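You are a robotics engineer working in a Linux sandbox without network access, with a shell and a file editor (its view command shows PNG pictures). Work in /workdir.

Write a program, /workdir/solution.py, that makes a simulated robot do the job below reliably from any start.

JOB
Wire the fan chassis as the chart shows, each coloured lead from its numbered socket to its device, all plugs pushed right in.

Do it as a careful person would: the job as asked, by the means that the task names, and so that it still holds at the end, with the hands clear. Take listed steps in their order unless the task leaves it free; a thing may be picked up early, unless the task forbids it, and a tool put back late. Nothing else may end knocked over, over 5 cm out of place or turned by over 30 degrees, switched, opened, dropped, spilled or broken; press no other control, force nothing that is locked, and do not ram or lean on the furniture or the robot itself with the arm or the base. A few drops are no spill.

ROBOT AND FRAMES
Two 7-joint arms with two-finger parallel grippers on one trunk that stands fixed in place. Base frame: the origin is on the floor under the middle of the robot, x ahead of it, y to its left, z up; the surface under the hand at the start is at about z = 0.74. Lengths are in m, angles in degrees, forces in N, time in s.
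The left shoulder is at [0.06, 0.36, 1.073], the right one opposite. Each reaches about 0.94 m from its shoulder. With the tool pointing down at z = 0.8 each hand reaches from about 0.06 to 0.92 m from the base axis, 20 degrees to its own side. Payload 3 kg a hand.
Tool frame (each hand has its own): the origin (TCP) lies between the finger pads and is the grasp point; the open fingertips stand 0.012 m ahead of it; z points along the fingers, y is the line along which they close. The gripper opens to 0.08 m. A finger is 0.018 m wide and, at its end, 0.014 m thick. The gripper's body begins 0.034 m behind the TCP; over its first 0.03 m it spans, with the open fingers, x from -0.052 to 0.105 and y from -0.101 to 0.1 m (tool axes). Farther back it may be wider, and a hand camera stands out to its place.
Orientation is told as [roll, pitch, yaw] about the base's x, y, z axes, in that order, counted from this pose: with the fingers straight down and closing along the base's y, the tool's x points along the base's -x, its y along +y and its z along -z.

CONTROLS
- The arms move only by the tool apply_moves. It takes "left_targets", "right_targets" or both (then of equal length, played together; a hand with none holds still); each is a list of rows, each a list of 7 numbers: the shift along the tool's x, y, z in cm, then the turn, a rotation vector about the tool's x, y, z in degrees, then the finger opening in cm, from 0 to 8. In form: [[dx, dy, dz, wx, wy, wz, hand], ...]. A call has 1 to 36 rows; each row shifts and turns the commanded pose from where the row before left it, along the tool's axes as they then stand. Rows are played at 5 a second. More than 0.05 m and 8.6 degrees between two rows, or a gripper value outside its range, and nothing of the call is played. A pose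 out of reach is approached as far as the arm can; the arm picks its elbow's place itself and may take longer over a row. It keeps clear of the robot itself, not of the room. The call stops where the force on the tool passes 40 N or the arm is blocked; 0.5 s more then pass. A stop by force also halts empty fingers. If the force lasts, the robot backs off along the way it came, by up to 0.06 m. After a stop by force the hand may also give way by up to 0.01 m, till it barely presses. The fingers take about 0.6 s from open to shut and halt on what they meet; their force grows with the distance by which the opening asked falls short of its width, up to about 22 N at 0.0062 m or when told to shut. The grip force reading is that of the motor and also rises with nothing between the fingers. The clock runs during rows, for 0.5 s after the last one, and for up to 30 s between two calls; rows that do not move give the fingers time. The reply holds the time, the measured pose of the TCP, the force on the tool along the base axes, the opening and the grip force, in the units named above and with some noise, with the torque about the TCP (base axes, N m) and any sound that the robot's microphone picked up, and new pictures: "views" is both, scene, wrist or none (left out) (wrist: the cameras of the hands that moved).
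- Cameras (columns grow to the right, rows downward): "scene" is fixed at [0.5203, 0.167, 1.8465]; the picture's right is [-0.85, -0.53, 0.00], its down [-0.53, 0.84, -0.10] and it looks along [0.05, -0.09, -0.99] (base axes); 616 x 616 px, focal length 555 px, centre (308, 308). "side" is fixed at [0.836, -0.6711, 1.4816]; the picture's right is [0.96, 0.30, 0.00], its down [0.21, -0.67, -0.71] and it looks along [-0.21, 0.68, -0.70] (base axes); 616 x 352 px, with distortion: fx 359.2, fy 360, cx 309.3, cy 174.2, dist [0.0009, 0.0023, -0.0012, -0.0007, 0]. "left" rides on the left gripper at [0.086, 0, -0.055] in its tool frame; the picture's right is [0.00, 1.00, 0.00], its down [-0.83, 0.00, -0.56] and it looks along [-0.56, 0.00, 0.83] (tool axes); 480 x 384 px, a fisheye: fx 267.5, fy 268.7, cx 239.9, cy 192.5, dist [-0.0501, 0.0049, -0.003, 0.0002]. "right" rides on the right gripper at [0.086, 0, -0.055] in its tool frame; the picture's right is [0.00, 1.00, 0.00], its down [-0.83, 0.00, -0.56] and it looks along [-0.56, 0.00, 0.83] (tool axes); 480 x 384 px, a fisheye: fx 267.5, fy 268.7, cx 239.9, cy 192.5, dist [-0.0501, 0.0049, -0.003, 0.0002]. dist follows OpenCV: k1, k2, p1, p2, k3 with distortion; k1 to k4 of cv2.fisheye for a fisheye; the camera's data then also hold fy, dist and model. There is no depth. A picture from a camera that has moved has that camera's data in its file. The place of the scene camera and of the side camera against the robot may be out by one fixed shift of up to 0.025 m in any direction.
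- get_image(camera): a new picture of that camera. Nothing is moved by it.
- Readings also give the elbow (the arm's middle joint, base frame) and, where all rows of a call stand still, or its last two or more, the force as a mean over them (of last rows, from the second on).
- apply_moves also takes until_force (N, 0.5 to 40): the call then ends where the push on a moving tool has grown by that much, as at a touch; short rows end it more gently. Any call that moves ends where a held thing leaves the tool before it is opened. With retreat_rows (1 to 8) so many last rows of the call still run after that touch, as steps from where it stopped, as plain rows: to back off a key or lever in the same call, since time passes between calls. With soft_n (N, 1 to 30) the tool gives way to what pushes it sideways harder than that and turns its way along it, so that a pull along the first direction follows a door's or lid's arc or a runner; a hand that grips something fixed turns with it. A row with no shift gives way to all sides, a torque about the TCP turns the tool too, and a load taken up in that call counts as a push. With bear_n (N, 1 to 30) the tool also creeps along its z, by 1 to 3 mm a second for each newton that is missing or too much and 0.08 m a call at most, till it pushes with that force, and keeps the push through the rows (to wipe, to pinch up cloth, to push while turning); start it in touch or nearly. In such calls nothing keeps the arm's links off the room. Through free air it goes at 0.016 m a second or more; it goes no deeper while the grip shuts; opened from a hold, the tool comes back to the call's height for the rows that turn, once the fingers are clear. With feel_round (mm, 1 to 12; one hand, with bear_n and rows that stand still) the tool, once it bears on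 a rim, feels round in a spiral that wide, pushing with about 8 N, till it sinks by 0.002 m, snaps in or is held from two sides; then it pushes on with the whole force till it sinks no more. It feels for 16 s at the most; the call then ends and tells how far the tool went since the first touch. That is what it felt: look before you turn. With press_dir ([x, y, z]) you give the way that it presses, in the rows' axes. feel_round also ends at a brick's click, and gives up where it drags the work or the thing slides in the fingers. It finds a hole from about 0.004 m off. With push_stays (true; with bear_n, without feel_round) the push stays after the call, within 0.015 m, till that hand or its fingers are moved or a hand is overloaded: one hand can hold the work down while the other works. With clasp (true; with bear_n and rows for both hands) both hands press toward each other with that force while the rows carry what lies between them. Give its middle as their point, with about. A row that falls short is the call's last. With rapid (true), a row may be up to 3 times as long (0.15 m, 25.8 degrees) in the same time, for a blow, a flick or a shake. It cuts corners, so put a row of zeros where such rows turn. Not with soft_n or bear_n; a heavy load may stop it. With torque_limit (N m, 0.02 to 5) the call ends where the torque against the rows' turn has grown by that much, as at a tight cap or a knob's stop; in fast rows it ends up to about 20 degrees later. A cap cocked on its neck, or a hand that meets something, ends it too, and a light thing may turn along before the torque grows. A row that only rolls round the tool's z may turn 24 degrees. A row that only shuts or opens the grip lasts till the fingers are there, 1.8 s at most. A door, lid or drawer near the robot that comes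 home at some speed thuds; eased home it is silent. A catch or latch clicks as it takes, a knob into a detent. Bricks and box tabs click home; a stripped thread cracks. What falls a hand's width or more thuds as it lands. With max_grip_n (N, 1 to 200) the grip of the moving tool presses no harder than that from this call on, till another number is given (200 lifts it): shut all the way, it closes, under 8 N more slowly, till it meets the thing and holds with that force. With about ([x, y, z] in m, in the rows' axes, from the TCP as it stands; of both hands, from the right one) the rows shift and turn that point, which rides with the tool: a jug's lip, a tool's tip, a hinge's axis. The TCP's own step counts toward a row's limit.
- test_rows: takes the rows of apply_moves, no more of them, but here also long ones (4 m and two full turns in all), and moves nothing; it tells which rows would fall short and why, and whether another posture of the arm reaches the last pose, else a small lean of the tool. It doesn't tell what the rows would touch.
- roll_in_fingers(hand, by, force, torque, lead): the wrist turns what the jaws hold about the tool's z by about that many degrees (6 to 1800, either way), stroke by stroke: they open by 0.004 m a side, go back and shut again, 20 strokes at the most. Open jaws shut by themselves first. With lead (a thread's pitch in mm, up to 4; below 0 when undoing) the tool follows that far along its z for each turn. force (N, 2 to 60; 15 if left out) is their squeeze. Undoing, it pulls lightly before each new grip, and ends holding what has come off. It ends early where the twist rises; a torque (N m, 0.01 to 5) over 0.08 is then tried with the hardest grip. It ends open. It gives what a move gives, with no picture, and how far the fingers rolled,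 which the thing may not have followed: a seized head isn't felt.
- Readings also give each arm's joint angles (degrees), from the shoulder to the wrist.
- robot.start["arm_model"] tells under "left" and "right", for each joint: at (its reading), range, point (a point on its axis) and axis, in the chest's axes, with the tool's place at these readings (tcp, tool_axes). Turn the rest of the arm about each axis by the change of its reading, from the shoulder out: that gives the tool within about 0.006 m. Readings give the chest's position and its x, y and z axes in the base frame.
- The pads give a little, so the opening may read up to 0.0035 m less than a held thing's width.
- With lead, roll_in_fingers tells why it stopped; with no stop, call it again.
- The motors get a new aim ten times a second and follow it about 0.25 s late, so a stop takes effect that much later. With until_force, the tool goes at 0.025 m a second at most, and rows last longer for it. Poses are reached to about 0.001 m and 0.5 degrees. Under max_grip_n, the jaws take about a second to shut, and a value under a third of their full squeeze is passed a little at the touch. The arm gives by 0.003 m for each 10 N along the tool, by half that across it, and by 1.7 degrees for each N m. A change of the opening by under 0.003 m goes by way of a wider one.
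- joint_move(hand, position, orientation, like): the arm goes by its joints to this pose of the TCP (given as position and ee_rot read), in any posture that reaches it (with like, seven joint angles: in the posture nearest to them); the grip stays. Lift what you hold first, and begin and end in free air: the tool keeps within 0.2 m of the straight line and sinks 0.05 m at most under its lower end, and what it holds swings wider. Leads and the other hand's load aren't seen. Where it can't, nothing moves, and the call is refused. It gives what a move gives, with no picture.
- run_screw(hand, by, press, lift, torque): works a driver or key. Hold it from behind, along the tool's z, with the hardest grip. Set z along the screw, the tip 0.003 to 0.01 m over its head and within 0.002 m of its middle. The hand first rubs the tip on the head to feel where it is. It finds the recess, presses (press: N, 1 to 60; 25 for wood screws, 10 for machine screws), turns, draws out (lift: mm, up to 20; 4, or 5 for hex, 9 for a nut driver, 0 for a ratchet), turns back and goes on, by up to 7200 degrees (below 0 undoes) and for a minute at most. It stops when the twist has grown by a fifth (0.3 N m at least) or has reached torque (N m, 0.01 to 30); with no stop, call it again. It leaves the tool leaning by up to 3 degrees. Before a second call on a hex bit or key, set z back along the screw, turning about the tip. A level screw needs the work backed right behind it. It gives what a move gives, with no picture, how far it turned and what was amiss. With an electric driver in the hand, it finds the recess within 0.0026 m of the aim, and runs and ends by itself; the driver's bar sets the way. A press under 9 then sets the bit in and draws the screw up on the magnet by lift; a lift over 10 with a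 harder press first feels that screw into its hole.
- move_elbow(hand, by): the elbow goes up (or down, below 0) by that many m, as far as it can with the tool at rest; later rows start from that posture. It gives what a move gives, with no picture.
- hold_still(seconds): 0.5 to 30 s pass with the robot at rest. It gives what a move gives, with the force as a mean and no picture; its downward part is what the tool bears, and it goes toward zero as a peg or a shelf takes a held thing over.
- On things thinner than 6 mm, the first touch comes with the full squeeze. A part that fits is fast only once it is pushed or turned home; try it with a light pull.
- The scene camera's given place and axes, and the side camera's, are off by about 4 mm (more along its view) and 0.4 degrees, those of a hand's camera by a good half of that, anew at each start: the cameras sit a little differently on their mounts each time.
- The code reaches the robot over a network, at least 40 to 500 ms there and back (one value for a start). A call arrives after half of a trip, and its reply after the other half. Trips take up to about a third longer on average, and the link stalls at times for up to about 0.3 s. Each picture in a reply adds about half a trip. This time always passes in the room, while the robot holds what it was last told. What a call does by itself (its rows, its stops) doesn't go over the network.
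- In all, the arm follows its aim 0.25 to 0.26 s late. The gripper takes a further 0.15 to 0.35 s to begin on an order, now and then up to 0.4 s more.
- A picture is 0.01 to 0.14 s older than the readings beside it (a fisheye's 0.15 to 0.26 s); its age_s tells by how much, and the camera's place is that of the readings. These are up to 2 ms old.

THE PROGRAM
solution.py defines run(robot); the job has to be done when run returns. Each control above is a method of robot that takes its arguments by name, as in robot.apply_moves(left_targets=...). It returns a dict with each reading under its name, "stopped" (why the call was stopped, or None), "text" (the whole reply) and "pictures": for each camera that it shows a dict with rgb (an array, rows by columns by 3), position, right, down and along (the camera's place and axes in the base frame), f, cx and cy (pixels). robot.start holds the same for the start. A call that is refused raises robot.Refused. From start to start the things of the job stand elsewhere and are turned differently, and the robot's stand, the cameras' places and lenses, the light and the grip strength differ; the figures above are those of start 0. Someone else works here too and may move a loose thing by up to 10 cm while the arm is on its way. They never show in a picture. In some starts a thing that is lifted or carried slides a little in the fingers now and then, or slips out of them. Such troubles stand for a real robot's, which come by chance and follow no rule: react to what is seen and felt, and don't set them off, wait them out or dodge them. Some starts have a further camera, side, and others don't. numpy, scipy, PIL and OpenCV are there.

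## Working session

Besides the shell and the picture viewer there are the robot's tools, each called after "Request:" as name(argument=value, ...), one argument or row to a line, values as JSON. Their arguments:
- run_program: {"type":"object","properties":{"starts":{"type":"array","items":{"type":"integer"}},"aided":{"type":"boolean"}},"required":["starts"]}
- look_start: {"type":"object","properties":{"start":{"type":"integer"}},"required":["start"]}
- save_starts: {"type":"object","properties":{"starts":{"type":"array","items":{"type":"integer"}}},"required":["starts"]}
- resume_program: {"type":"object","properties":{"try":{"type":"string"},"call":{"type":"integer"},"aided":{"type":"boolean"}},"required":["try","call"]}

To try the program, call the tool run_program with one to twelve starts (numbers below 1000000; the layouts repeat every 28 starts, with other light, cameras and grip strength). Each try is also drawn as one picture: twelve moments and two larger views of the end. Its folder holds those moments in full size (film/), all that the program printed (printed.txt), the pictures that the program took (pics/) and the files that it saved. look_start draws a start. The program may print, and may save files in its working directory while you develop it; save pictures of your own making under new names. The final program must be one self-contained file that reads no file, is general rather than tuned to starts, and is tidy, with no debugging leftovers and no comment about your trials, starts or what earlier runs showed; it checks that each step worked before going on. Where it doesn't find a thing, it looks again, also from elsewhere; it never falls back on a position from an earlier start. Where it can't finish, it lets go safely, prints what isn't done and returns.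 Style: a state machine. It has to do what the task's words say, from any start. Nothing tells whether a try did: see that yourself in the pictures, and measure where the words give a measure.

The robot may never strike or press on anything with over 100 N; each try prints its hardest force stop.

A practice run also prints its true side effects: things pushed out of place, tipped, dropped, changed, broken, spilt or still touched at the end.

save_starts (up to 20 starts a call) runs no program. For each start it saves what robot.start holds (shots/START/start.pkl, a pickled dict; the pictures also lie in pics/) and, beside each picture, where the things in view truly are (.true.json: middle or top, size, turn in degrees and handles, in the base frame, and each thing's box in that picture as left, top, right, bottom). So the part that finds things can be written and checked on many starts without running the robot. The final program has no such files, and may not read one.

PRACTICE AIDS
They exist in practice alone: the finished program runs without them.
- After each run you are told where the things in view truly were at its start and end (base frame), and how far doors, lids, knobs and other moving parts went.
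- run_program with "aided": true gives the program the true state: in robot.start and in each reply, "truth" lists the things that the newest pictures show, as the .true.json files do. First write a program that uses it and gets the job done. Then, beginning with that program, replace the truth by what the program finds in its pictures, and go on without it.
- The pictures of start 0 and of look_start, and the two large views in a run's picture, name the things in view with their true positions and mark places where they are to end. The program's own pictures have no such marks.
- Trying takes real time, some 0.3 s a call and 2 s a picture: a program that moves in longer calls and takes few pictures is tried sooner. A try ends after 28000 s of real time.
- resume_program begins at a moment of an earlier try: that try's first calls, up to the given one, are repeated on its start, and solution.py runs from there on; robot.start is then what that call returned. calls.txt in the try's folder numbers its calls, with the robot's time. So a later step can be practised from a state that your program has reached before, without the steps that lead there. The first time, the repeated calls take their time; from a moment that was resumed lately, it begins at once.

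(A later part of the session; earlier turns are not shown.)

```bash
cd /workdir && wc -l src/*.py && cat src/00_head.py src/10_view.py src/20_chassis.py
```

```text
  122 src/00_head.py
  199 src/10_view.py
  141 src/20_chassis.py
  209 src/30_plugs.py
  142 src/40_arms.py
  233 src/50_bench.py
  348 src/60_plan.py
  374 src/70_machine.py
 1768 total
"""Wire the fan chassis: five leads, each from its numbered socket to its device.

A state machine surveys the bench with both hand cameras, chooses a plug, looks at it closely and
takes it. Then it either pushes the plug home or hoists the whole lead and lays it out elsewhere:
out of the way, within reach of the other hand, or straight in front of its sockets. Of leads that
cross, the topmost is moved first, and no lead is plugged in over a loose one.

Poses are 4 x 4 matrices in the base frame. The chassis frame has its origin in socket 3, x into
the sockets, y to the left, z up. A plug's frame has its origin in the middle of the coloured
body, x toward the nose, y across the wide side.
"""
import itertools
import re
from collections import Counter
from dataclasses import dataclass, field, replace
from enum import Enum, auto
from functools import cache, cached_property

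import cv2
import numpy as np
from scipy import ndimage, sparse
from scipy.optimize import least_squares
from scipy.sparse.csgraph import dijkstra
from scipy.spatial import KDTree
from scipy.spatial.transform import Rotation

CHART = {"red": ("1", "24 V"), "blue": ("2", "FAN A"), "white": ("3", "TEMP"),
         "yellow": ("4", "LAMP"), "black": ("5", "FAN B")}
SOCKETS = {"FAN A": 0.240, "24 V": 0.148, "1": 0.072, "2": 0.036, "3": 0.0, "4": -0.036,
           "5": -0.072, "TEMP": -0.138, "LAMP": -0.193, "FAN B": -0.266}
BENCH_Z = 0.74
SOCKET_HEIGHT = 0.040

# Boxes are (lowest corner, highest corner).
CHASSIS_BOXES = np.array([
    [(-0.004, -0.314, -0.040), (0.116, 0.296, -0.028)],   # base plate
    [(0.000, -0.296, -0.040), (0.116, 0.270, 0.027)],     # controller and devices
    [(0.017, -0.211, -0.040), (0.053, -0.175, 0.054)],    # lamp
    [(0.070, -0.306, -0.040), (0.116, -0.226, 0.054)],    # fan B
    [(0.070, 0.200, -0.040), (0.116, 0.280, 0.054)]])     # fan A
PLUG_BODY = np.array([(-0.012, -0.0075, -0.006), (0.012, 0.0075, 0.006)])
PLUG_NOSE = np.array([(0.012, -0.005, -0.003), (0.022, 0.005, 0.003)])
PLUG_HULL = np.array([(-0.020, -0.0075, -0.006), (0.022, 0.0075, 0.006)])
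FINGER_TIP, FINGER_HALF_WIDTH, FINGER_THICKNESS = 0.012, 0.009, 0.014
CABLE_THICKNESS = 0.004
LEAD_SPAN = 0.32   # from plug to plug of a straight lead


# ---------------------------------------------------------------- geometry

def pose(place=(0, 0, 0), yaw=0.0, pitch=0.0, roll=0.0):
    matrix = np.eye(4)
    matrix[:3, :3] = Rotation.from_euler("xyz", [roll, pitch, yaw], degrees=True).as_matrix()
    matrix[:3, 3] = place
    return matrix


FINGERS_DOWN = np.diag([-1.0, 1.0, -1.0, 1.0])
inverse = np.linalg.inv


def tool_pose(place, yaw=0.0, pitch=0.0, roll=0.0):
    return pose(place, yaw, pitch, roll) @ FINGERS_DOWN


def transform(frame, points):
    return np.asarray(points, float) @ frame[:3, :3].T + frame[:3, 3]


def raised(frame, by):
    return pose((0, 0, by)) @ frame


def level(frame):
    """A plug's pose as if it lay flat on the bench."""
    return pose((*frame[:2, 3], BENCH_Z + PLUG_BODY[1, 2]), heading(frame))


def heading(frame):
    return float(np.degrees(np.arctan2(frame[1, 0], frame[0, 0])))


def wrap(angle, middle=0.0):
    return (angle - middle + 180) % 360 - 180 + middle


def unit(vectors):
    return vectors / np.maximum(np.linalg.norm(vectors, axis=-1, keepdims=True), 1e-12)


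def dot(a, b):
    return (a * b).sum(-1, keepdims=True)


def apart(a, b):
    return float(np.linalg.norm(a[:3, 3] - b[:3, 3]))


def grid(*axes):
    """All combinations of the given coordinates, one in each row."""
    return np.stack(np.meshgrid(*axes, indexing="ij"), -1).reshape(-1, len(axes)).astype(float)


def corners(box):
    return grid(*np.transpose(box))


def box_distance(points, box):
    """Signed distance of points from a box."""
    outside = np.maximum(box[0] - points, points - box[1])
    return np.linalg.norm(np.maximum(outside, 0), axis=-1) + np.minimum(outside.max(-1), 0)


def ramp(value, zero, one):
    return np.clip((value - zero) / (one - zero), 0, 1)


def peak_offset(before, top, after):
    """Where a parabola through three evenly spaced values peaks, from the middle one."""
    return np.clip(0.5 * (after - before) / np.maximum(2 * top - before - after, 1e-9), -1, 1)


# ---------------------------------------------------------------- hand cameras

class View:
    """A hand camera's fisheye picture, with the tool's pose and opening at that time."""

    def __init__(self, picture, tool, opening, mount):
        self.rgb = np.asarray(picture["rgb"], np.float32)
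        self.grey = self.rgb.mean(2)
        self.tool, self.opening = tool, opening
        self.focal = np.array([picture["f"], picture["fy"]])
        self.centre = np.array([picture["cx"], picture["cy"]])
        self.lens = np.append(np.asarray(picture["dist"], float)[::-1], 1.0)
        self.mount_at(mount)

    def mount_at(self, mount):
        """Set the camera's pose in the tool's frame."""
        self.mount, self.pose = mount, self.tool @ mount
        self.place = self.pose[:3, 3]

    def project(self, points):
        local = (np.asarray(points, float) - self.place) @ self.pose[:3, :3]
        radius = np.maximum(np.hypot(local[..., 0], local[..., 1]), 1e-9)
        angle = np.minimum(np.arctan2(radius, local[..., 2]), 1.5)
        scale = angle * np.polyval(self.lens, angle * angle) / radius
        return local[..., :2] * scale[..., None] * self.focal + self.centre

    @staticmethod
    def read(image, pixels):
        """Interpolate an image at a two-dimensional array of pixels."""
        return cv2.remap(image, pixels.astype(np.float32), None, cv2.INTER_LINEAR)

    def sample(self, image, points):
        return self.read(image, self.project(points))

    def silhouette(self, frame, boxes):
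        """Mask of the pixels that boxes cover; they are cut in slices, since the lens bends them."""
        mask = np.zeros(self.grey.shape, np.uint8)
        for low, high in boxes:
            cuts = np.linspace(low[1], high[1], 2 + int((high[1] - low[1]) / 0.02))
            for span in zip(cuts, cuts[1:]):
                part = grid((low[0], high[0]), span, (low[2], high[2]))
                pixels = np.rint(self.project(transform(frame, part))).astype(np.int32)
                cv2.fillConvexPoly(mask, cv2.convexHull(pixels), 1)
        return mask > 0

    @cached_property
    def clear_of_hand(self):
        """Mask of the pixels inside the lens's circle that the hand itself doesn't cover."""
        inner = self.opening / 2 - 0.001
        boxes = [[(-0.024, -0.105, -0.052), (0.024, 0.105, -0.032)]]
        for sign in (-1, 1):
            for outer, tip in ((0.016, 0.012), (0.028, -0.004)):
                near, far = sorted((sign * inner, sign * (inner + outer)))
                boxes.append([(-0.011, near, -0.036), (0.011, far, tip)])
        rows, columns = np.indices(self.grey.shape)
        in_lens = np.hypot(columns - self.centre[0], rows - self.centre[1]) < 1.03 * self.focal[0]
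        return in_lens & ~self.silhouette(self.tool, boxes)

    def shows(self, points):
        return bool(self.sample(self.clear_of_hand.view(np.uint8), np.reshape(points, (1, -1, 3))).all())

    def rays(self, pixels):
        bent = (np.asarray(pixels, float) - self.centre) / self.focal
        radius = np.maximum(np.linalg.norm(bent, axis=-1, keepdims=True), 1e-9)
        angle = radius
        for _ in range(8):
            angle = radius / np.polyval(self.lens, angle * angle)
        return np.concatenate([bent * np.sin(angle) / radius, np.cos(angle)], -1) @ self.pose[:3, :3].T

    def at_height(self, pixels, z):
        rays = self.rays(pixels)
        return self.place + rays * (z - self.place[2]) / np.minimum(rays[..., 2:], -1e-3)

    @cached_property
    def colours(self):
        """For each lead's colour, and for the green mat, how much each pixel looks like it."""
        return colour_maps(self.rgb)

    @cached_property
    def cables(self):
        """The same for cables. The thin white and black ones show by their brightness more than by their colour."""
        light = np.log(cv2.GaussianBlur(cv2.cvtColor(self.rgb, cv2.COLOR_RGB2GRAY), (0, 0), 0.6) + 8)
        maps = {colour: self.colours[colour] for colour in CHART}
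        plain = ramp(cv2.dilate(maps["red"] + maps["blue"] + maps["yellow"], None), 0.6, 0.1)
        for colour, ridge in (("white", cv2.MORPH_TOPHAT), ("black", cv2.MORPH_BLACKHAT)):
            contrast = cv2.morphologyEx(light, ridge, cv2.getStructuringElement(cv2.MORPH_ELLIPSE, (11, 11)))
            maps[colour] = np.maximum(maps[colour], plain * ramp(contrast, 0.12, 0.35))
        maps["mat"] = np.clip(1 - sum(maps.values()), 0, 1)
        return maps


def colour_maps(rgb):
    red, green, blue = np.log(rgb + 8).transpose(2, 0, 1)
    light = np.log(rgb.mean(2) + 8)
    redness, blueness = red - green, blue - green
    on_mat = ((redness < -0.16) & (blueness < -0.04) & (blueness > -0.45)).astype(np.float32)

    def around(image):
        """The mat's own value near each pixel, which follows shadows and colour casts."""
        small = [cv2.resize(a, None, fx=0.25, fy=0.25, interpolation=cv2.INTER_AREA)
                 for a in (image * on_mat, on_mat)]
        total, share = (cv2.GaussianBlur(a, (0, 0), 4) + 0.01 * a.mean() + 1e-9 for a in small)
        return cv2.resize(total / share, image.shape[::-1])

    lighter = light - around(light)
    greenness = redness / np.minimum(around(redness), -0.2)
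    neutral = ramp(greenness, 0.7, 0.3) * ramp(redness, 0.4, 0.2) * ramp(blueness, 0.3, 0.15)
    maps = {"red": ramp(redness, 0.15, 0.55) * ramp(blueness, -0.6, -0.35),
            "blue": ramp(blueness, 0.0, 0.3) * ramp(blue - red, 0.25, 0.5),
            "yellow": ramp(blueness, -0.4, -0.8) * ramp(redness, 0.6, 0.4) * ramp(redness, -0.25, -0.05),
            "white": neutral * ramp(blueness, -0.5, -0.25) * ramp(lighter, 0.15, 0.4),
            "black": neutral * ramp(blueness, -0.4, -0.2) * ramp(lighter, 0.25, 0.05)}
    maps["mat"] = np.clip(1 - sum(maps.values()), 0, 1)
    return {name: image.astype(np.float32) for name, image in maps.items()}


@dataclass
class Edges:
    """Points on a model's edges and where one picture shows these edges."""
    view: View
    points: np.ndarray
    pixels: np.ndarray
    normals: np.ndarray
    weights: np.ndarray

    def misfit(self, frame):
        seen = self.view.project(transform(frame, self.points))
        return ((seen - self.pixels) * self.normals).sum(1)


def find_edges(view, frame, model, strength, reach, image):
    """Search across a model's edges, up to `reach` pixels to either side.

    `model` holds points, their edges' directions and a direction to the edges' outer side.
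    `strength` turns the image's profiles (inside to outside, in half pixels) into edge strengths.
    """
    points, along, outward = model
    pixels, ahead, outside = (view.project(transform(frame, points + 1e-4 * step))
                              for step in (0, along, outward))
    normals = unit(ahead - pixels)[:, ::-1] * (1, -1)
    normals *= np.sign(((outside - pixels) * normals).sum(1))[:, None]
    steps = np.arange(-reach - 3, reach + 3.1, 0.5)
    profiles = view.read(image, pixels[:, None] + steps[:, None] * normals[:, None])
    strengths = strength(profiles)
    best = 6 + np.argmax((strengths * np.exp(-0.5 * (steps / reach) ** 2))[:, 6:-6], 1)
    before, top, after = (strengths[np.arange(len(best)), best + k] for k in (-1, 0, 1))
    offsets = steps[best] + 0.5 * peak_offset(before, top, after)
    in_picture = (profiles.sum(2) > 0).all(1)
    return Edges(view, points, pixels + offsets[:, None] * normals, normals,
                 ramp(top, 1.0, 6.0) * in_picture)


def slope(profiles):
    """Change per pixel along profiles that are sampled in half pixels."""
    return 2 * ndimage.gaussian_filter1d(profiles, 1.2, axis=1, order=1)


def edge_model(segments, count):
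    """Spread points over segments given as (start, end, outward direction)."""
    start, end, outward = np.asarray(segments, float).transpose(1, 0, 2)
    shares = (np.arange(count) + 1) / (count + 1)
    points = start[:, None] + shares[:, None] * (end - start)[:, None]
    return points.reshape(-1, 3), np.repeat(unit(end - start), count, 0), np.repeat(outward, count, 0)


PAD_BACK, PAD_END, PAD_TOP = 0.0094, 0.0100, -0.0050


def find_finger_edges(view, reach):
    """The outlines of the dark finger pads, which tie the camera to the tool."""
    segments = []
    for sign in (-1, 1):
        face, back, shank = (sign * (view.opening / 2 + y) for y in (0, PAD_BACK, 0.0083))
        x = FINGER_HALF_WIDTH
        segments += [((x, back, PAD_TOP), (x, back, PAD_END), (0, sign, 0)),
                     ((x, face, PAD_END), (x, back, PAD_END), (0, 0, 1)),
                     ((x, shank, PAD_TOP), (-x, shank, PAD_TOP), (0, sign, 0))]
    return find_edges(view, view.tool, edge_model(segments, 7),
                      lambda profiles: slope(profiles.mean(2)), reach, view.rgb)


def calibrate_on_fingers(view):
    """Correct where a view's camera sits on the hand; tell whether the fingers showed clearly enough."""
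    given, shift = view.mount, np.zeros(3)

    def misfit(shift):
        view.mount_at(given @ pose(shift))
        return np.append(edges.weights * edges.misfit(view.tool), shift / 0.01)

    for reach in (14, 10, 6, 3):
        edges = find_finger_edges(view, reach)
        shift = least_squares(misfit, shift, x_scale=0.001, loss="soft_l1", f_scale=0.3).x
        view.mount_at(given @ pose(shift))
    clear = np.mean((np.abs(edges.misfit(view.tool)) < 0.8) & (edges.weights > 0.5)) > 0.6
    if not clear:
        view.mount_at(given)
    return clear


# ---------------------------------------------------------------- finding the chassis

# The chassis's front as rectangles: middle y, width, middle z, height, brightness.
FRONT = ([(0.240, 0.056, 0.001, 0.050, 0.9), (0.148, 0.082, 0.001, 0.050, 0.8),
          (0.000, 0.190, 0.001, 0.050, 0.3), (-0.138, 0.044, 0.001, 0.050, 0.9),
          (-0.193, 0.044, 0.001, 0.050, 0.1), (-0.266, 0.056, 0.001, 0.050, 0.9)]
         + [(SOCKETS[name], 0.021, 0.0, 0.015, 0.9) for name in "12345"]
         + [(SOCKETS["LAMP"], 0.0132, 0.0, 0.0092, 0.6)]
         + [(y, 0.012, 0.0, 0.008, 0.1) for y in SOCKETS.values()])
MARK_PIXEL = 0.00025


def front_brightness(points):
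    """The expected brightness at points of the chassis's front; NaN between the devices."""
    brightness = np.full(points.shape[:-1], np.nan, np.float32)
    for y, width, z, height, value in FRONT:
        brightness[(np.abs(points[..., 1] - y) < width / 2)
                   & (np.abs(points[..., 2] - z) < height / 2)] = value
    return brightness


def front_patch(middle, half_size):
    """A fine raster of points on the chassis's front."""
    across, up = (np.arange(-n, n + 1) * MARK_PIXEL for n in np.rint(np.divide(half_size, MARK_PIXEL)))
    return middle + grid([0], across, up).reshape(len(across), len(up), 3)


def lamp_candidates(view):
    hue, saturation, value = cv2.cvtColor(view.rgb / 255, cv2.COLOR_RGB2HSV).transpose(2, 0, 1)
    orange = (hue > 15) & (hue < 41) & (saturation > 0.45) & (value > 0.2)
    orange = cv2.morphologyEx(orange.astype(np.uint8), cv2.MORPH_OPEN, np.ones((4, 4), np.uint8))
    _, _, stats, middles = cv2.connectedComponentsWithStats(orange)
    for index in 1 + np.argsort(-stats[1:, cv2.CC_STAT_AREA])[:3]:
        place = view.at_height(middles[index], BENCH_Z + SOCKET_HEIGHT + 0.040)
        size = np.sqrt(stats[index, cv2.CC_STAT_AREA]) * np.linalg.norm(place - view.place) / view.focal[0]
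        if 0.012 < size < 0.05:
            yield place


def find_chassis(views):
    """The chassis's rough pose: near an orange lamp, where its front matches the pictures best."""
    points = grid([0], np.arange(-0.292, 0.27, 0.004), [-0.016, -0.006, 0.0, 0.006])
    points = points[np.isfinite(front_brightness(points))]
    expected = front_brightness(points)
    images = [np.dstack([np.log(cv2.GaussianBlur(view.grey, (0, 0), 0.8) + 20),
                         view.clear_of_hand]).astype(np.float32) for view in views]
    lamp = CHASSIS_BOXES[2].mean(0) * (1, 1, 0)

    def best_of(options):
        frames = [pose((x, y, BENCH_Z + SOCKET_HEIGHT), yaw) @ pose(-lamp) for x, y, yaw in options]
        placed = np.array([transform(frame, points) for frame in frames])
        scores, counts = 0, 0
        for view, image in zip(views, images):
            seen, weights = view.sample(image, placed).transpose(2, 0, 1)
            count = weights.sum(1, keepdims=True) + 1e-6
            a, b = (weights * (x - (weights * x).sum(1, keepdims=True) / count) for x in (seen, expected))
            scores += count[:, 0] * (a * b).sum(1) / np.sqrt((a * a).sum(1) * (b * b).sum(1) + 1e-6)
            counts += count[:, 0]
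        scores = scores / np.maximum(counts, 0.6 * len(points))
        best = int(np.argmax(scores))
        return scores[best], options[best], frames[best]

    wide, fine = np.linspace(-0.012, 0.012, 5), np.linspace(-1, 1, 7)
    found = [best_of((*place[:2], 0) + grid(wide, wide, np.arange(-30, 31, 2.5)))
             for view in views for place in lamp_candidates(view)]
    if not found:
        return None
    score, option, frame = max(found, key=lambda item: item[0])
    for shift, turn in ((0.009, 2.0), (0.003, 0.75)):
        score, option, frame = best_of(option + grid(fine * shift, fine * shift, fine * turn))
    return frame if score > 0.65 else None


def picture_blur(view, patch):
    """The picture's blur along the two axes of a raster, in steps of that raster."""
    pixels = view.project(patch[(0, 1, 0), (0, 0, 1)])
    return 0.7 / np.linalg.norm(pixels[1:] - pixels[0], axis=1)


@dataclass
class Mark:
    """A patch of the chassis's front that is easy to find again."""
    middle: np.ndarray
    half_size: tuple
    template: np.ndarray
    blur: np.ndarray
    seen_along: np.ndarray = None

    def find(self, view, chassis, reach, likeness=0.87):
        """How far from its place on the chassis's front the view shows the mark, or None."""
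        sight = unit(self.middle - transform(inverse(chassis), view.place))
        unfamiliar = self.seen_along is not None and sight @ self.seen_along < 0.98
        if sight[0] < 0.4 or unfamiliar or not view.shows([transform(chassis, self.middle)]):
            return None
        patch = transform(chassis, front_patch(self.middle, np.add(self.half_size, reach)))
        match = cv2.matchTemplate(ndimage.gaussian_filter(view.sample(view.grey, patch), self.blur),
                                  ndimage.gaussian_filter(self.template, picture_blur(view, patch)),
                                  cv2.TM_CCOEFF_NORMED)
        i, j = np.unravel_index(np.argmax(match), match.shape)
        if match[i, j] < likeness or not (0 < i < match.shape[0] - 1 and 0 < j < match.shape[1] - 1):
            return None
        return MARK_PIXEL * np.array([0, i + peak_offset(*match[i - 1:i + 2, j]) - match.shape[0] // 2,
                                      j + peak_offset(*match[i, j - 1:j + 2]) - match.shape[1] // 2])


def socket_mark(name, half_size=(0.014, 0.009)):
    """A socket as drawn. Seen from above, the dark of its hole lies a little low."""
    middle = np.array([0, SOCKETS[name], 0.0])
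    return Mark(middle - (0, 0, 0.0015), half_size, front_brightness(front_patch(middle, half_size)), np.ones(2))


def label_marks(view, chassis):
    """The lettering over the sockets as one view shows it; it stays in sight when plugs fill these."""
    for y in SOCKETS.values():
        middle, half_size = np.array([0, y, 0.017]), (0.012, 0.007)
        patch = transform(chassis, front_patch(middle, half_size))
        if view.shows(patch):
            yield Mark(middle, half_size, view.sample(view.grey, patch), picture_blur(view, patch),
                       unit(middle - transform(inverse(chassis), view.place)))


def refine_chassis(views, chassis, marks, reach):
    """The chassis's pose from its marks and the number of marks that agree with it."""
    sightings = [(view, mark.middle, view.project(transform(chassis, mark.middle + shift)))
                 for view in views for mark in marks if (shift := mark.find(view, chassis, reach)) is not None]
    if not sightings:
        return chassis, 0
    doubt = reach * np.array([1, 1, 100])

    def placed(change):
        return chassis @ pose((*change[:2], 0), change[2])

    def errors(change):
        frame = placed(change)
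        return np.array([view.project(transform(frame, point)) - pixel for view, point, pixel in sightings])

    change = least_squares(lambda c: np.append(errors(c), 0.3 * c / doubt), np.zeros(3),
                           x_scale=doubt, loss="soft_l1", f_scale=0.7).x
    return placed(change), int((np.linalg.norm(errors(change), axis=1) < 2.5).sum())
```

```bash
cd /workdir && cat src/30_plugs.py src/40_arms.py
```

```text
# ---------------------------------------------------------------- finding plugs

@dataclass(eq=False)
class Plug:
    colour: str
    pose: np.ndarray
    score: float
    views: list = field(default_factory=list)


# Where a plug's own colour, its pale nose and its surroundings are looked for.
ON_BODY = grid(np.linspace(-0.0095, 0.0095, 4), (-0.0045, 0, 0.0045), [0.005])
ON_NOSE = grid((0.0175, 0.020), (-0.002, 0.002), [0.003])
ON_CABLE = grid((-0.016, -0.021, -0.027, -0.033), [0], [0])
BESIDE_PLUG = np.vstack([grid((-0.008, 0.0, 0.008), (-0.014, 0.014), [0]),
                         grid([-0.024], (-0.008, 0.008), [0]),
                         grid([0.020], (-0.011, 0.011), [0.002]),
                         grid((0.027, 0.032), [0], [0.002])])
ACROSS_NOSE = grid(np.linspace(0.006, 0.028, 12), (-0.011, 0.011), (0.006, 0.018))
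AROUND_PLUG = grid(np.linspace(-0.03, 0.03, 13), np.linspace(-0.024, 0.024, 13), [-0.003])


def match_plug(view, colour, place, yaws, reach):
    """The best match of a level plug within reach of a place."""
    own, pale = view.colours[colour], view.colours["white"]
    turn = (yaws[1] - yaws[0]) / 2
    for _ in range(2):
        shifts = np.linspace(-reach, reach, 7)
        options = grid(place[0] + shifts, place[1] + shifts, yaws)
        turns = Rotation.from_euler("z", options[:, 2:], degrees=True).as_matrix()
        middles = np.column_stack([options[:, :2], np.full(len(options), place[2])])

        def share(image, points):
            return view.sample(image, middles[:, None] + points @ turns.transpose(0, 2, 1)).mean(1)

        scores = (0.45 * share(own, ON_BODY) + 0.3 * share(pale, ON_NOSE) + 0.25 * share(own, ON_CABLE)
                  - 0.6 * share(own, BESIDE_PLUG) - 0.2 * share(pale, BESIDE_PLUG[-4:]))
        best = int(np.argmax(scores))
        place, yaw = middles[best], options[best, 2]
        yaws, reach = yaw + np.linspace(-turn, turn, 5), reach / 3
    return Plug(colour, pose(place, yaw), float(scores[best]), [view])


def find_plugs(view, colour, allowed):
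    """All plugs of one colour whose body shows in the allowed pixels, the best first."""
    thickness = cv2.distanceTransform(((view.colours[colour] > 0.5) & allowed).astype(np.uint8),
                                      cv2.DIST_L2, 5)
    thickness = cv2.GaussianBlur(thickness, (0, 0), 1.0)
    pixels = np.argwhere((thickness > 1.6) & (thickness >= ndimage.maximum_filter(thickness, 5)))[:, ::-1]
    places = view.at_height(pixels, BENCH_Z + PLUG_BODY[1, 2])
    distances = np.linalg.norm(places - view.place, axis=1)
    radii = thickness[pixels[:, 1], pixels[:, 0]] * distances / view.focal[0]
    tried, plugs = [], []
    for index in np.argsort(-radii):
        place = places[index]
        if (0.0036 < radii[index] < 0.014 and distances[index] < min(0.6, 2.6 * (view.place[2] - BENCH_Z))
                and all(np.linalg.norm(place - other) > 0.008 for other in tried) and len(tried) < 12):
            tried.append(place)
            plugs.append(match_plug(view, colour, place, np.arange(0, 360, 12), 0.0075))
    return distinct([plug for plug in plugs if plug.score > 0.55], lambda plug: plug.score)


def distinct(plugs, rank):
    """Merge the sightings of the same plug into the one that ranks highest."""
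    kept = []
    for plug in sorted(plugs, key=rank, reverse=True):
        same = next((other for other in kept if apart(plug.pose, other.pose) < 0.014), None)
        if same is None:
            kept.append(plug)
        elif same.colour == plug.colour and apart(plug.pose, same.pose) < 0.007:
            same.views += [view for view in plug.views if view not in same.views]
    return kept


def box_outline(box, eye):
    """The edges of a box that form its outline seen from a point, as segments."""
    segments = []
    for along in range(3):
        across = [axis for axis in range(3) if axis != along]
        for ends in itertools.product((0, 1), repeat=2):
            signs = 2 * np.array(ends) - 1
            facing = signs * (eye[across] - box[ends, across]) > 0
            if facing.sum() == 1:
                segment = np.array([box[0], box[1], np.zeros(3)])
                segment[:2, across], segment[2, across] = box[ends, across], signs
                segments.append(segment)
    return segments


def hidden_by(box, points, eye):
    """Which points a box hides from the eye."""
    with np.errstate(divide="ignore", invalid="ignore"):
        crossings = (np.asarray(box)[:, None] - points) / (eye - points)
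    return np.maximum(crossings.min(0).max(1), 0) < crossings.max(0).min(1)


def find_plug_edges(view, colour, frame, reach):
    """The outlines of a plug's body and nose near a guess of its pose."""
    eye = transform(inverse(frame), view.place)
    rounding = np.array([[0.0002], [-0.0002]])
    sleeve = [(-0.045, -0.005, -0.005), (-0.012, 0.005, 0.005)]
    found = []
    for box, hiding, name, count in ((PLUG_BODY, (PLUG_NOSE - 4 * rounding, sleeve), colour, 7),
                                     (PLUG_NOSE, (PLUG_BODY - 4 * rounding,), "white", 4)):
        model = edge_model(box_outline(box + rounding, eye), count)
        shown = ~np.any([hidden_by(other, model[0], eye) for other in hiding], 0)
        if shown.any():
            image = np.dstack([view.rgb, view.colours[name]])
            found.append(find_edges(view, frame, [part[shown] for part in model], colour_end, reach, image))
    return found


def colour_end(profiles):
    """Edge strength where a colour, the profiles' fourth channel, gives way to another."""
    own = ndimage.uniform_filter1d(profiles[..., 3], 4, axis=1)
    ending = np.clip(np.roll(own, 3, 1) - np.roll(own, -4, 1), 0, 1)
    return np.sqrt(np.linalg.norm(slope(profiles[..., :3]), axis=2)) * 3 * ramp(ending, 0.1, 0.6)


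def fit_plug(views, colour, guess, doubt, reaches=(0.003, 0.0015, 0.001)):
    """Fit a plug's outline. `doubt` is how far the guess may be off in x, y, z, yaw, pitch, roll.

    Returns the pose and the share of the outline that the pictures confirm.
    """
    doubt, change = np.asarray(doubt, float), np.zeros(6)

    def placed(change):
        return guess @ pose(change[:3] * doubt[:3], *(change[3:] * doubt[3:]))

    def misfit(change):
        frame = placed(change)
        return np.concatenate([edges.misfit(frame) for edges in found])

    for reach in reaches:
        frame = placed(change)
        found = [edges for view in views for edges in find_plug_edges(
            view, colour, frame, max(2, round(reach * view.focal[0] / apart(frame, view.pose))))]
        weights = np.concatenate([edges.weights for edges in found])
        errors = misfit(change)
        rates = np.column_stack([(misfit(change + step) - errors) / 0.01 for step in 0.01 * np.eye(6)])
        step = np.zeros(6)
        for tolerance in (4.0, 2.0, 1.0, 0.7, 0.5, 0.5):
            trust = weights / (1 + ((errors + rates @ step) / tolerance) ** 2) / 0.5 ** 2
            step = -np.linalg.solve(rates.T * trust @ rates + np.eye(6), rates.T * trust @ errors + change)
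        change = change + step
    return placed(change), float(np.mean((np.abs(misfit(change)) < 1.0) & (weights > 0.3)))


# The edges of a held plug's left half that the hand's camera sees: start and end in mm, the way
# outward, and whether the outer side is the paler (1) or the darker one (-1).
RIMS = {"lower rear": ((-11.6, 4.0, -5.6), (-11.6, 6.8, -5.6), (0, 0, -1), 0),
        "upper rear": ((-11.6, 4.0, 5.6), (-11.6, 6.8, 5.6), (0, 0, 1), 0),
        "upright rear": ((-11.6, 7.2, -5.5), (-11.6, 7.2, 2.0), (0, 1, 0), 0),
        "upper side": ((-10.0, 7.2, 5.6), (11.0, 7.2, 5.6), (0, 1, 0), 0),
        "shoulder": ((11.6, 5.5, 5.6), (11.6, 6.8, 5.6), (0, 0, 1), 0),
        "nose root": ((11.6, 0.0, 5.6), (11.6, 4.0, 5.6), (0, 0, 1), 1),
        "nose tip": ((21.7, 0.0, 2.8), (21.7, 4.0, 2.8), (0, 0, 1), -1)}


def rim_strength(view, frame, rim, mirror, offsets):
    """A rim's middle, its normal in the picture, and how much of an edge shows at offsets along that."""
    start, end, outward, contrast = RIMS[rim]
    points = 0.001 * np.linspace(start, end, 7)[1:-1] * (1, mirror, 1)
    pixels = view.project(transform(frame, points))
    normal = unit(pixels[-1] - pixels[0])[::-1] * (1, -1)
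    beyond = view.project(transform(frame, points[2] + np.multiply(outward, (1e-4, 1e-4 * mirror, 1e-4))))
    normal *= np.sign((beyond - pixels[2]) @ normal)
    profile = view.read(view.rgb, pixels[:, None] + offsets[:, None] * normal).mean(0, keepdims=True)
    change = np.maximum(contrast * slope(profile.min(2)), 0) if contrast else np.sqrt((slope(profile) ** 2).mean(2))
    if rim == "upper rear":
        change = 2 * ndimage.gaussian_filter1d(change, 2.5)
    return points[2], normal, change[0] / (change[0] + 8)


def fit_held_plug(view, colour, guess, pitch_doubt):
    """Fit a plug that is flat between the pads, where it can only slide and pivot.

    Returns its pose and the share of its edges that the picture confirms.
    """
    offsets = np.arange(-26, 26.1, 0.5)
    doubt = np.array([0.002, 0.0004, 0.0007, pitch_doubt])
    widest = np.array([0.007, 0.0006, 0.005, 10.0])

    def placed(change):
        return guess @ pose(change[:3], pitch=change[3])

    def improve(change, span):
        frame = placed(change)
        fine, coarse = np.linspace(-span, span, 21), np.linspace(-span, span, 3)
        steps = grid(fine, coarse, fine, fine[::2])
        nose_hidden = hidden_by(PLUG_BODY, np.array([(0.021, 0, 0.003)]), transform(inverse(frame), view.place))[0]
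        nudged = [frame] + [placed(change + nudge) for nudge in np.diag(widest / 100)]
        support = []
        for rim, mirror in itertools.product(RIMS, (-1, 1)):
            if "nose" in rim and nose_hidden or rim == "nose root" and colour == "white":
                rim = "shoulder"
            middle, normal, strength = rim_strength(view, frame, rim, mirror, offsets)
            seen = view.project([transform(each, middle) for each in nudged]) @ normal
            support.append(np.interp(100 * steps @ (seen[1:] - seen[0]), offsets, strength))
        changes = change + steps * widest
        scores = np.sum(support, 0) - 0.25 * np.log1p((changes / doubt) ** 2).sum(1)
        best = int(np.argmax(scores))
        return scores[best], changes[best], np.mean(np.array(support)[:, best] > 0.3)

    rough = [improve(np.array([0, 0, 0, pitch]), 1.0)[1] for pitch in (-20, 0, 20)]
    _, change, share = max((improve(change, 0.25) for change in rough), key=lambda fit: fit[0])
    return placed(change), float(share)


# ---------------------------------------------------------------- moving the arms

UPPER_ARM, FOREARM, FOREARM_KINK = 0.3266, 0.3928, np.radians(12.1)
WRIST_OFFSET, WRIST_TO_TCP, FULL_STRETCH = 0.088, 0.207, 0.711
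ROW_TURN, ROWS_PER_CALL = 8.0, 36
WIDE_OPEN = 0.08


class Setback(Exception):
    """A step didn't work out; the hand has to let go and the bench be surveyed anew."""


class Arm:
    def __init__(self, side, start):
        self.side, self.sign = side, 1 if side == "left" else -1
        model = start["arm_model"][side]
        self.shoulder = np.add(start["chest position"], np.dot(model["point"][0], start["chest axes"]))
        self.roll_range = np.array(model["range"][6])
        self.opening = WIDE_OPEN
        self.read(start)
        picture = start["pictures"][side]
        camera = pose(picture["position"])
        axes = np.column_stack([picture["right"], picture["down"], picture["along"]])
        camera[:3, :3] = Rotation.from_matrix(axes).as_matrix()
        self.mount, self.calibrations = inverse(self.tool) @ camera, []

    def read(self, reply):
        self.tool = tool_pose(reply[self.side + "_position"], *reply[self.side + "_ee_rot"][::-1])
        self.width = reply[self.side + "_grip_width"]
        self.force = np.array(reply.get(self.side + "_mean force", reply[self.side + "_wrist_force"]))

    def view(self, reply):
        """The hand camera's picture; each one with wide open fingers refines the camera's place."""
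        view = View(reply["pictures"][self.side], self.tool, self.width, self.mount)
        if self.opening == WIDE_OPEN and len(self.calibrations) < 4 and calibrate_on_fingers(view):
            self.calibrations.append(view.mount)
            self.mount = np.mean(self.calibrations, 0)
        return view

    def posture(self, tools):
        """The wrist's distance from the shoulder and the last joint's angle, with the elbow up."""
        along = tools[..., :3, 2]
        forearm = flange = tools[..., :3, 3] - WRIST_TO_TCP * along - self.shoulder
        for _ in range(3):
            outward = unit(forearm - along * dot(forearm, along))
            wrist = flange - WRIST_OFFSET * outward
            stretch = np.sqrt(dot(wrist, wrist))
            bend = np.arccos(np.minimum((stretch ** 2 + FOREARM ** 2 - UPPER_ARM ** 2) / (2 * stretch * FOREARM), 1))
            rise = np.arcsin(wrist[..., 2:] / stretch) - bend - FOREARM_KINK
            forearm = np.concatenate([unit(wrist[..., :2]) * np.cos(rise), np.sin(rise)], -1)
        roll = np.degrees(np.arctan2(-dot(outward, tools[..., :3, 1]), -dot(outward, tools[..., :3, 0])))
        return stretch[..., 0], wrap(self.sign * roll[..., 0], self.roll_range.mean())

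    def reaches(self, tools, spare=0.0, spare_turn=4):
        stretch, roll = self.posture(tools)
        return ((0.25 < stretch) & (stretch < FULL_STRETCH - spare)
                & (np.abs(roll - self.roll_range.mean()) < np.ptp(self.roll_range) / 2 - spare_turn))

    def bearing(self, place):
        x, y, _ = place - self.shoulder
        return np.degrees(np.arctan2(y, x))

    def shifted(self, tool, shift):
        """The tool shifted without a turn of the wrist, and drawn toward the shoulder if that is too far."""
        tool = tool.copy()
        turn = self.bearing(tool[:3, 3] + shift) - self.bearing(tool[:3, 3])
        tool[:3, :3] = pose(yaw=turn)[:3, :3] @ tool[:3, :3]
        tool[:3, 3] += shift
        while self.posture(tool)[0] > FULL_STRETCH - 0.01:
            tool[:2, 3] += 0.01 * unit(self.shoulder[:2] - tool[:2, 3])
        return tool

    def coordinates(self, tool):
        """Place, yaw, pitch and roll, with the yaw counted the way the wrist has to turn to it."""
        roll, pitch, yaw = Rotation.from_matrix((tool @ FINGERS_DOWN)[:3, :3]).as_euler("xyz", degrees=True)
        middle = self.bearing(tool[:3, 3]) + self.sign * self.posture(tool)[1]
        return np.array([*tool[:3, 3], wrap(yaw, middle), pitch, roll])

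    def eased(self, goal):
        """Waypoints that begin and end slowly, so that a hanging lead hardly swings."""
        start, end = self.coordinates(self.tool), self.coordinates(goal)
        shares = np.sin(np.linspace(0, np.pi / 2, 2 + max(10, int(1.6 * len(self.rows([goal], 0.05)))))) ** 2
        return [tool_pose(point[:3], *point[3:]) for point in start + shares[1:, None] * (end - start)]

    def rows(self, waypoints, step, at_least=1):
        """Shifts and turns through the waypoints, none longer than a step."""
        points = np.array([self.coordinates(tool) for tool in (self.tool, *waypoints)])
        legs = np.abs(np.diff(points, axis=0))
        turns = legs[:, 3] + np.linalg.norm(legs[:, 4:], axis=1)
        counts = 1 + np.maximum(np.linalg.norm(legs[:, :3], axis=1) / step, turns / ROW_TURN).astype(int)
        counts = np.maximum(counts, counts * at_least // max(counts.sum(), 1))
        poses = [self.tool] + [tool_pose(point[:3], *point[3:])
                               for start, end, count in zip(points, points[1:], counts)
                               for point in np.linspace(start, end, count + 1)[1:]]
        changes = [inverse(before) @ after for before, after in zip(poses, poses[1:])]
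        return [[*(100 * change[:3, 3]), *Rotation.from_matrix(change[:3, :3]).as_rotvec(degrees=True)]
                for change in changes]


class Arms:
    """Both arms, moved through waypoints in the base frame."""

    def __init__(self, robot):
        self.robot = robot
        self.both = [Arm(side, robot.start) for side in ("left", "right")]
        self.heard = Counter()

    def other(self, arm):
        return self.both[arm is self.both[0]]

    def move(self, ways, step=0.045, rest=0, look=False, **options):
        """Play the waypoints of one or both arms and `rest` rows more; return the last reply."""
        longest = max(len(arm.rows(waypoints, step)) for arm, waypoints in ways.items())
        rows = {arm: arm.rows(waypoints, step, longest) for arm, waypoints in ways.items()}
        count = longest + max(rest, 2 * look)
        for first in range(0, count, ROWS_PER_CALL):
            last = min(first + ROWS_PER_CALL, count)
            for arm, own in rows.items():
                options[arm.side + "_targets"] = [[*map(float, row), float(100 * arm.opening)]
                                                  for row in (own + [[0] * 6] * count)[first:last]]
            if look and last == count:
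                options["views"] = "wrist"
            reply = self.robot.apply_moves(**options)
            for arm in self.both:
                arm.read(reply)
            for sounds in re.findall(r"^heard: (.*)", reply["text"], re.MULTILINE):
                self.heard.update(re.findall(r"\w+", sounds))
            if reply["stopped"] and "until_force" not in options:
                raise Setback(reply["stopped"])
            if reply["stopped"]:
                break
        return reply

    def look(self, ways, **options):
        reply = self.move(ways, look=True, **options)
        return [arm.view(reply) for arm in ways]

    def grip(self, arm, opening):
        arm.opening = opening
        self.move({arm: []}, rest=2)
```

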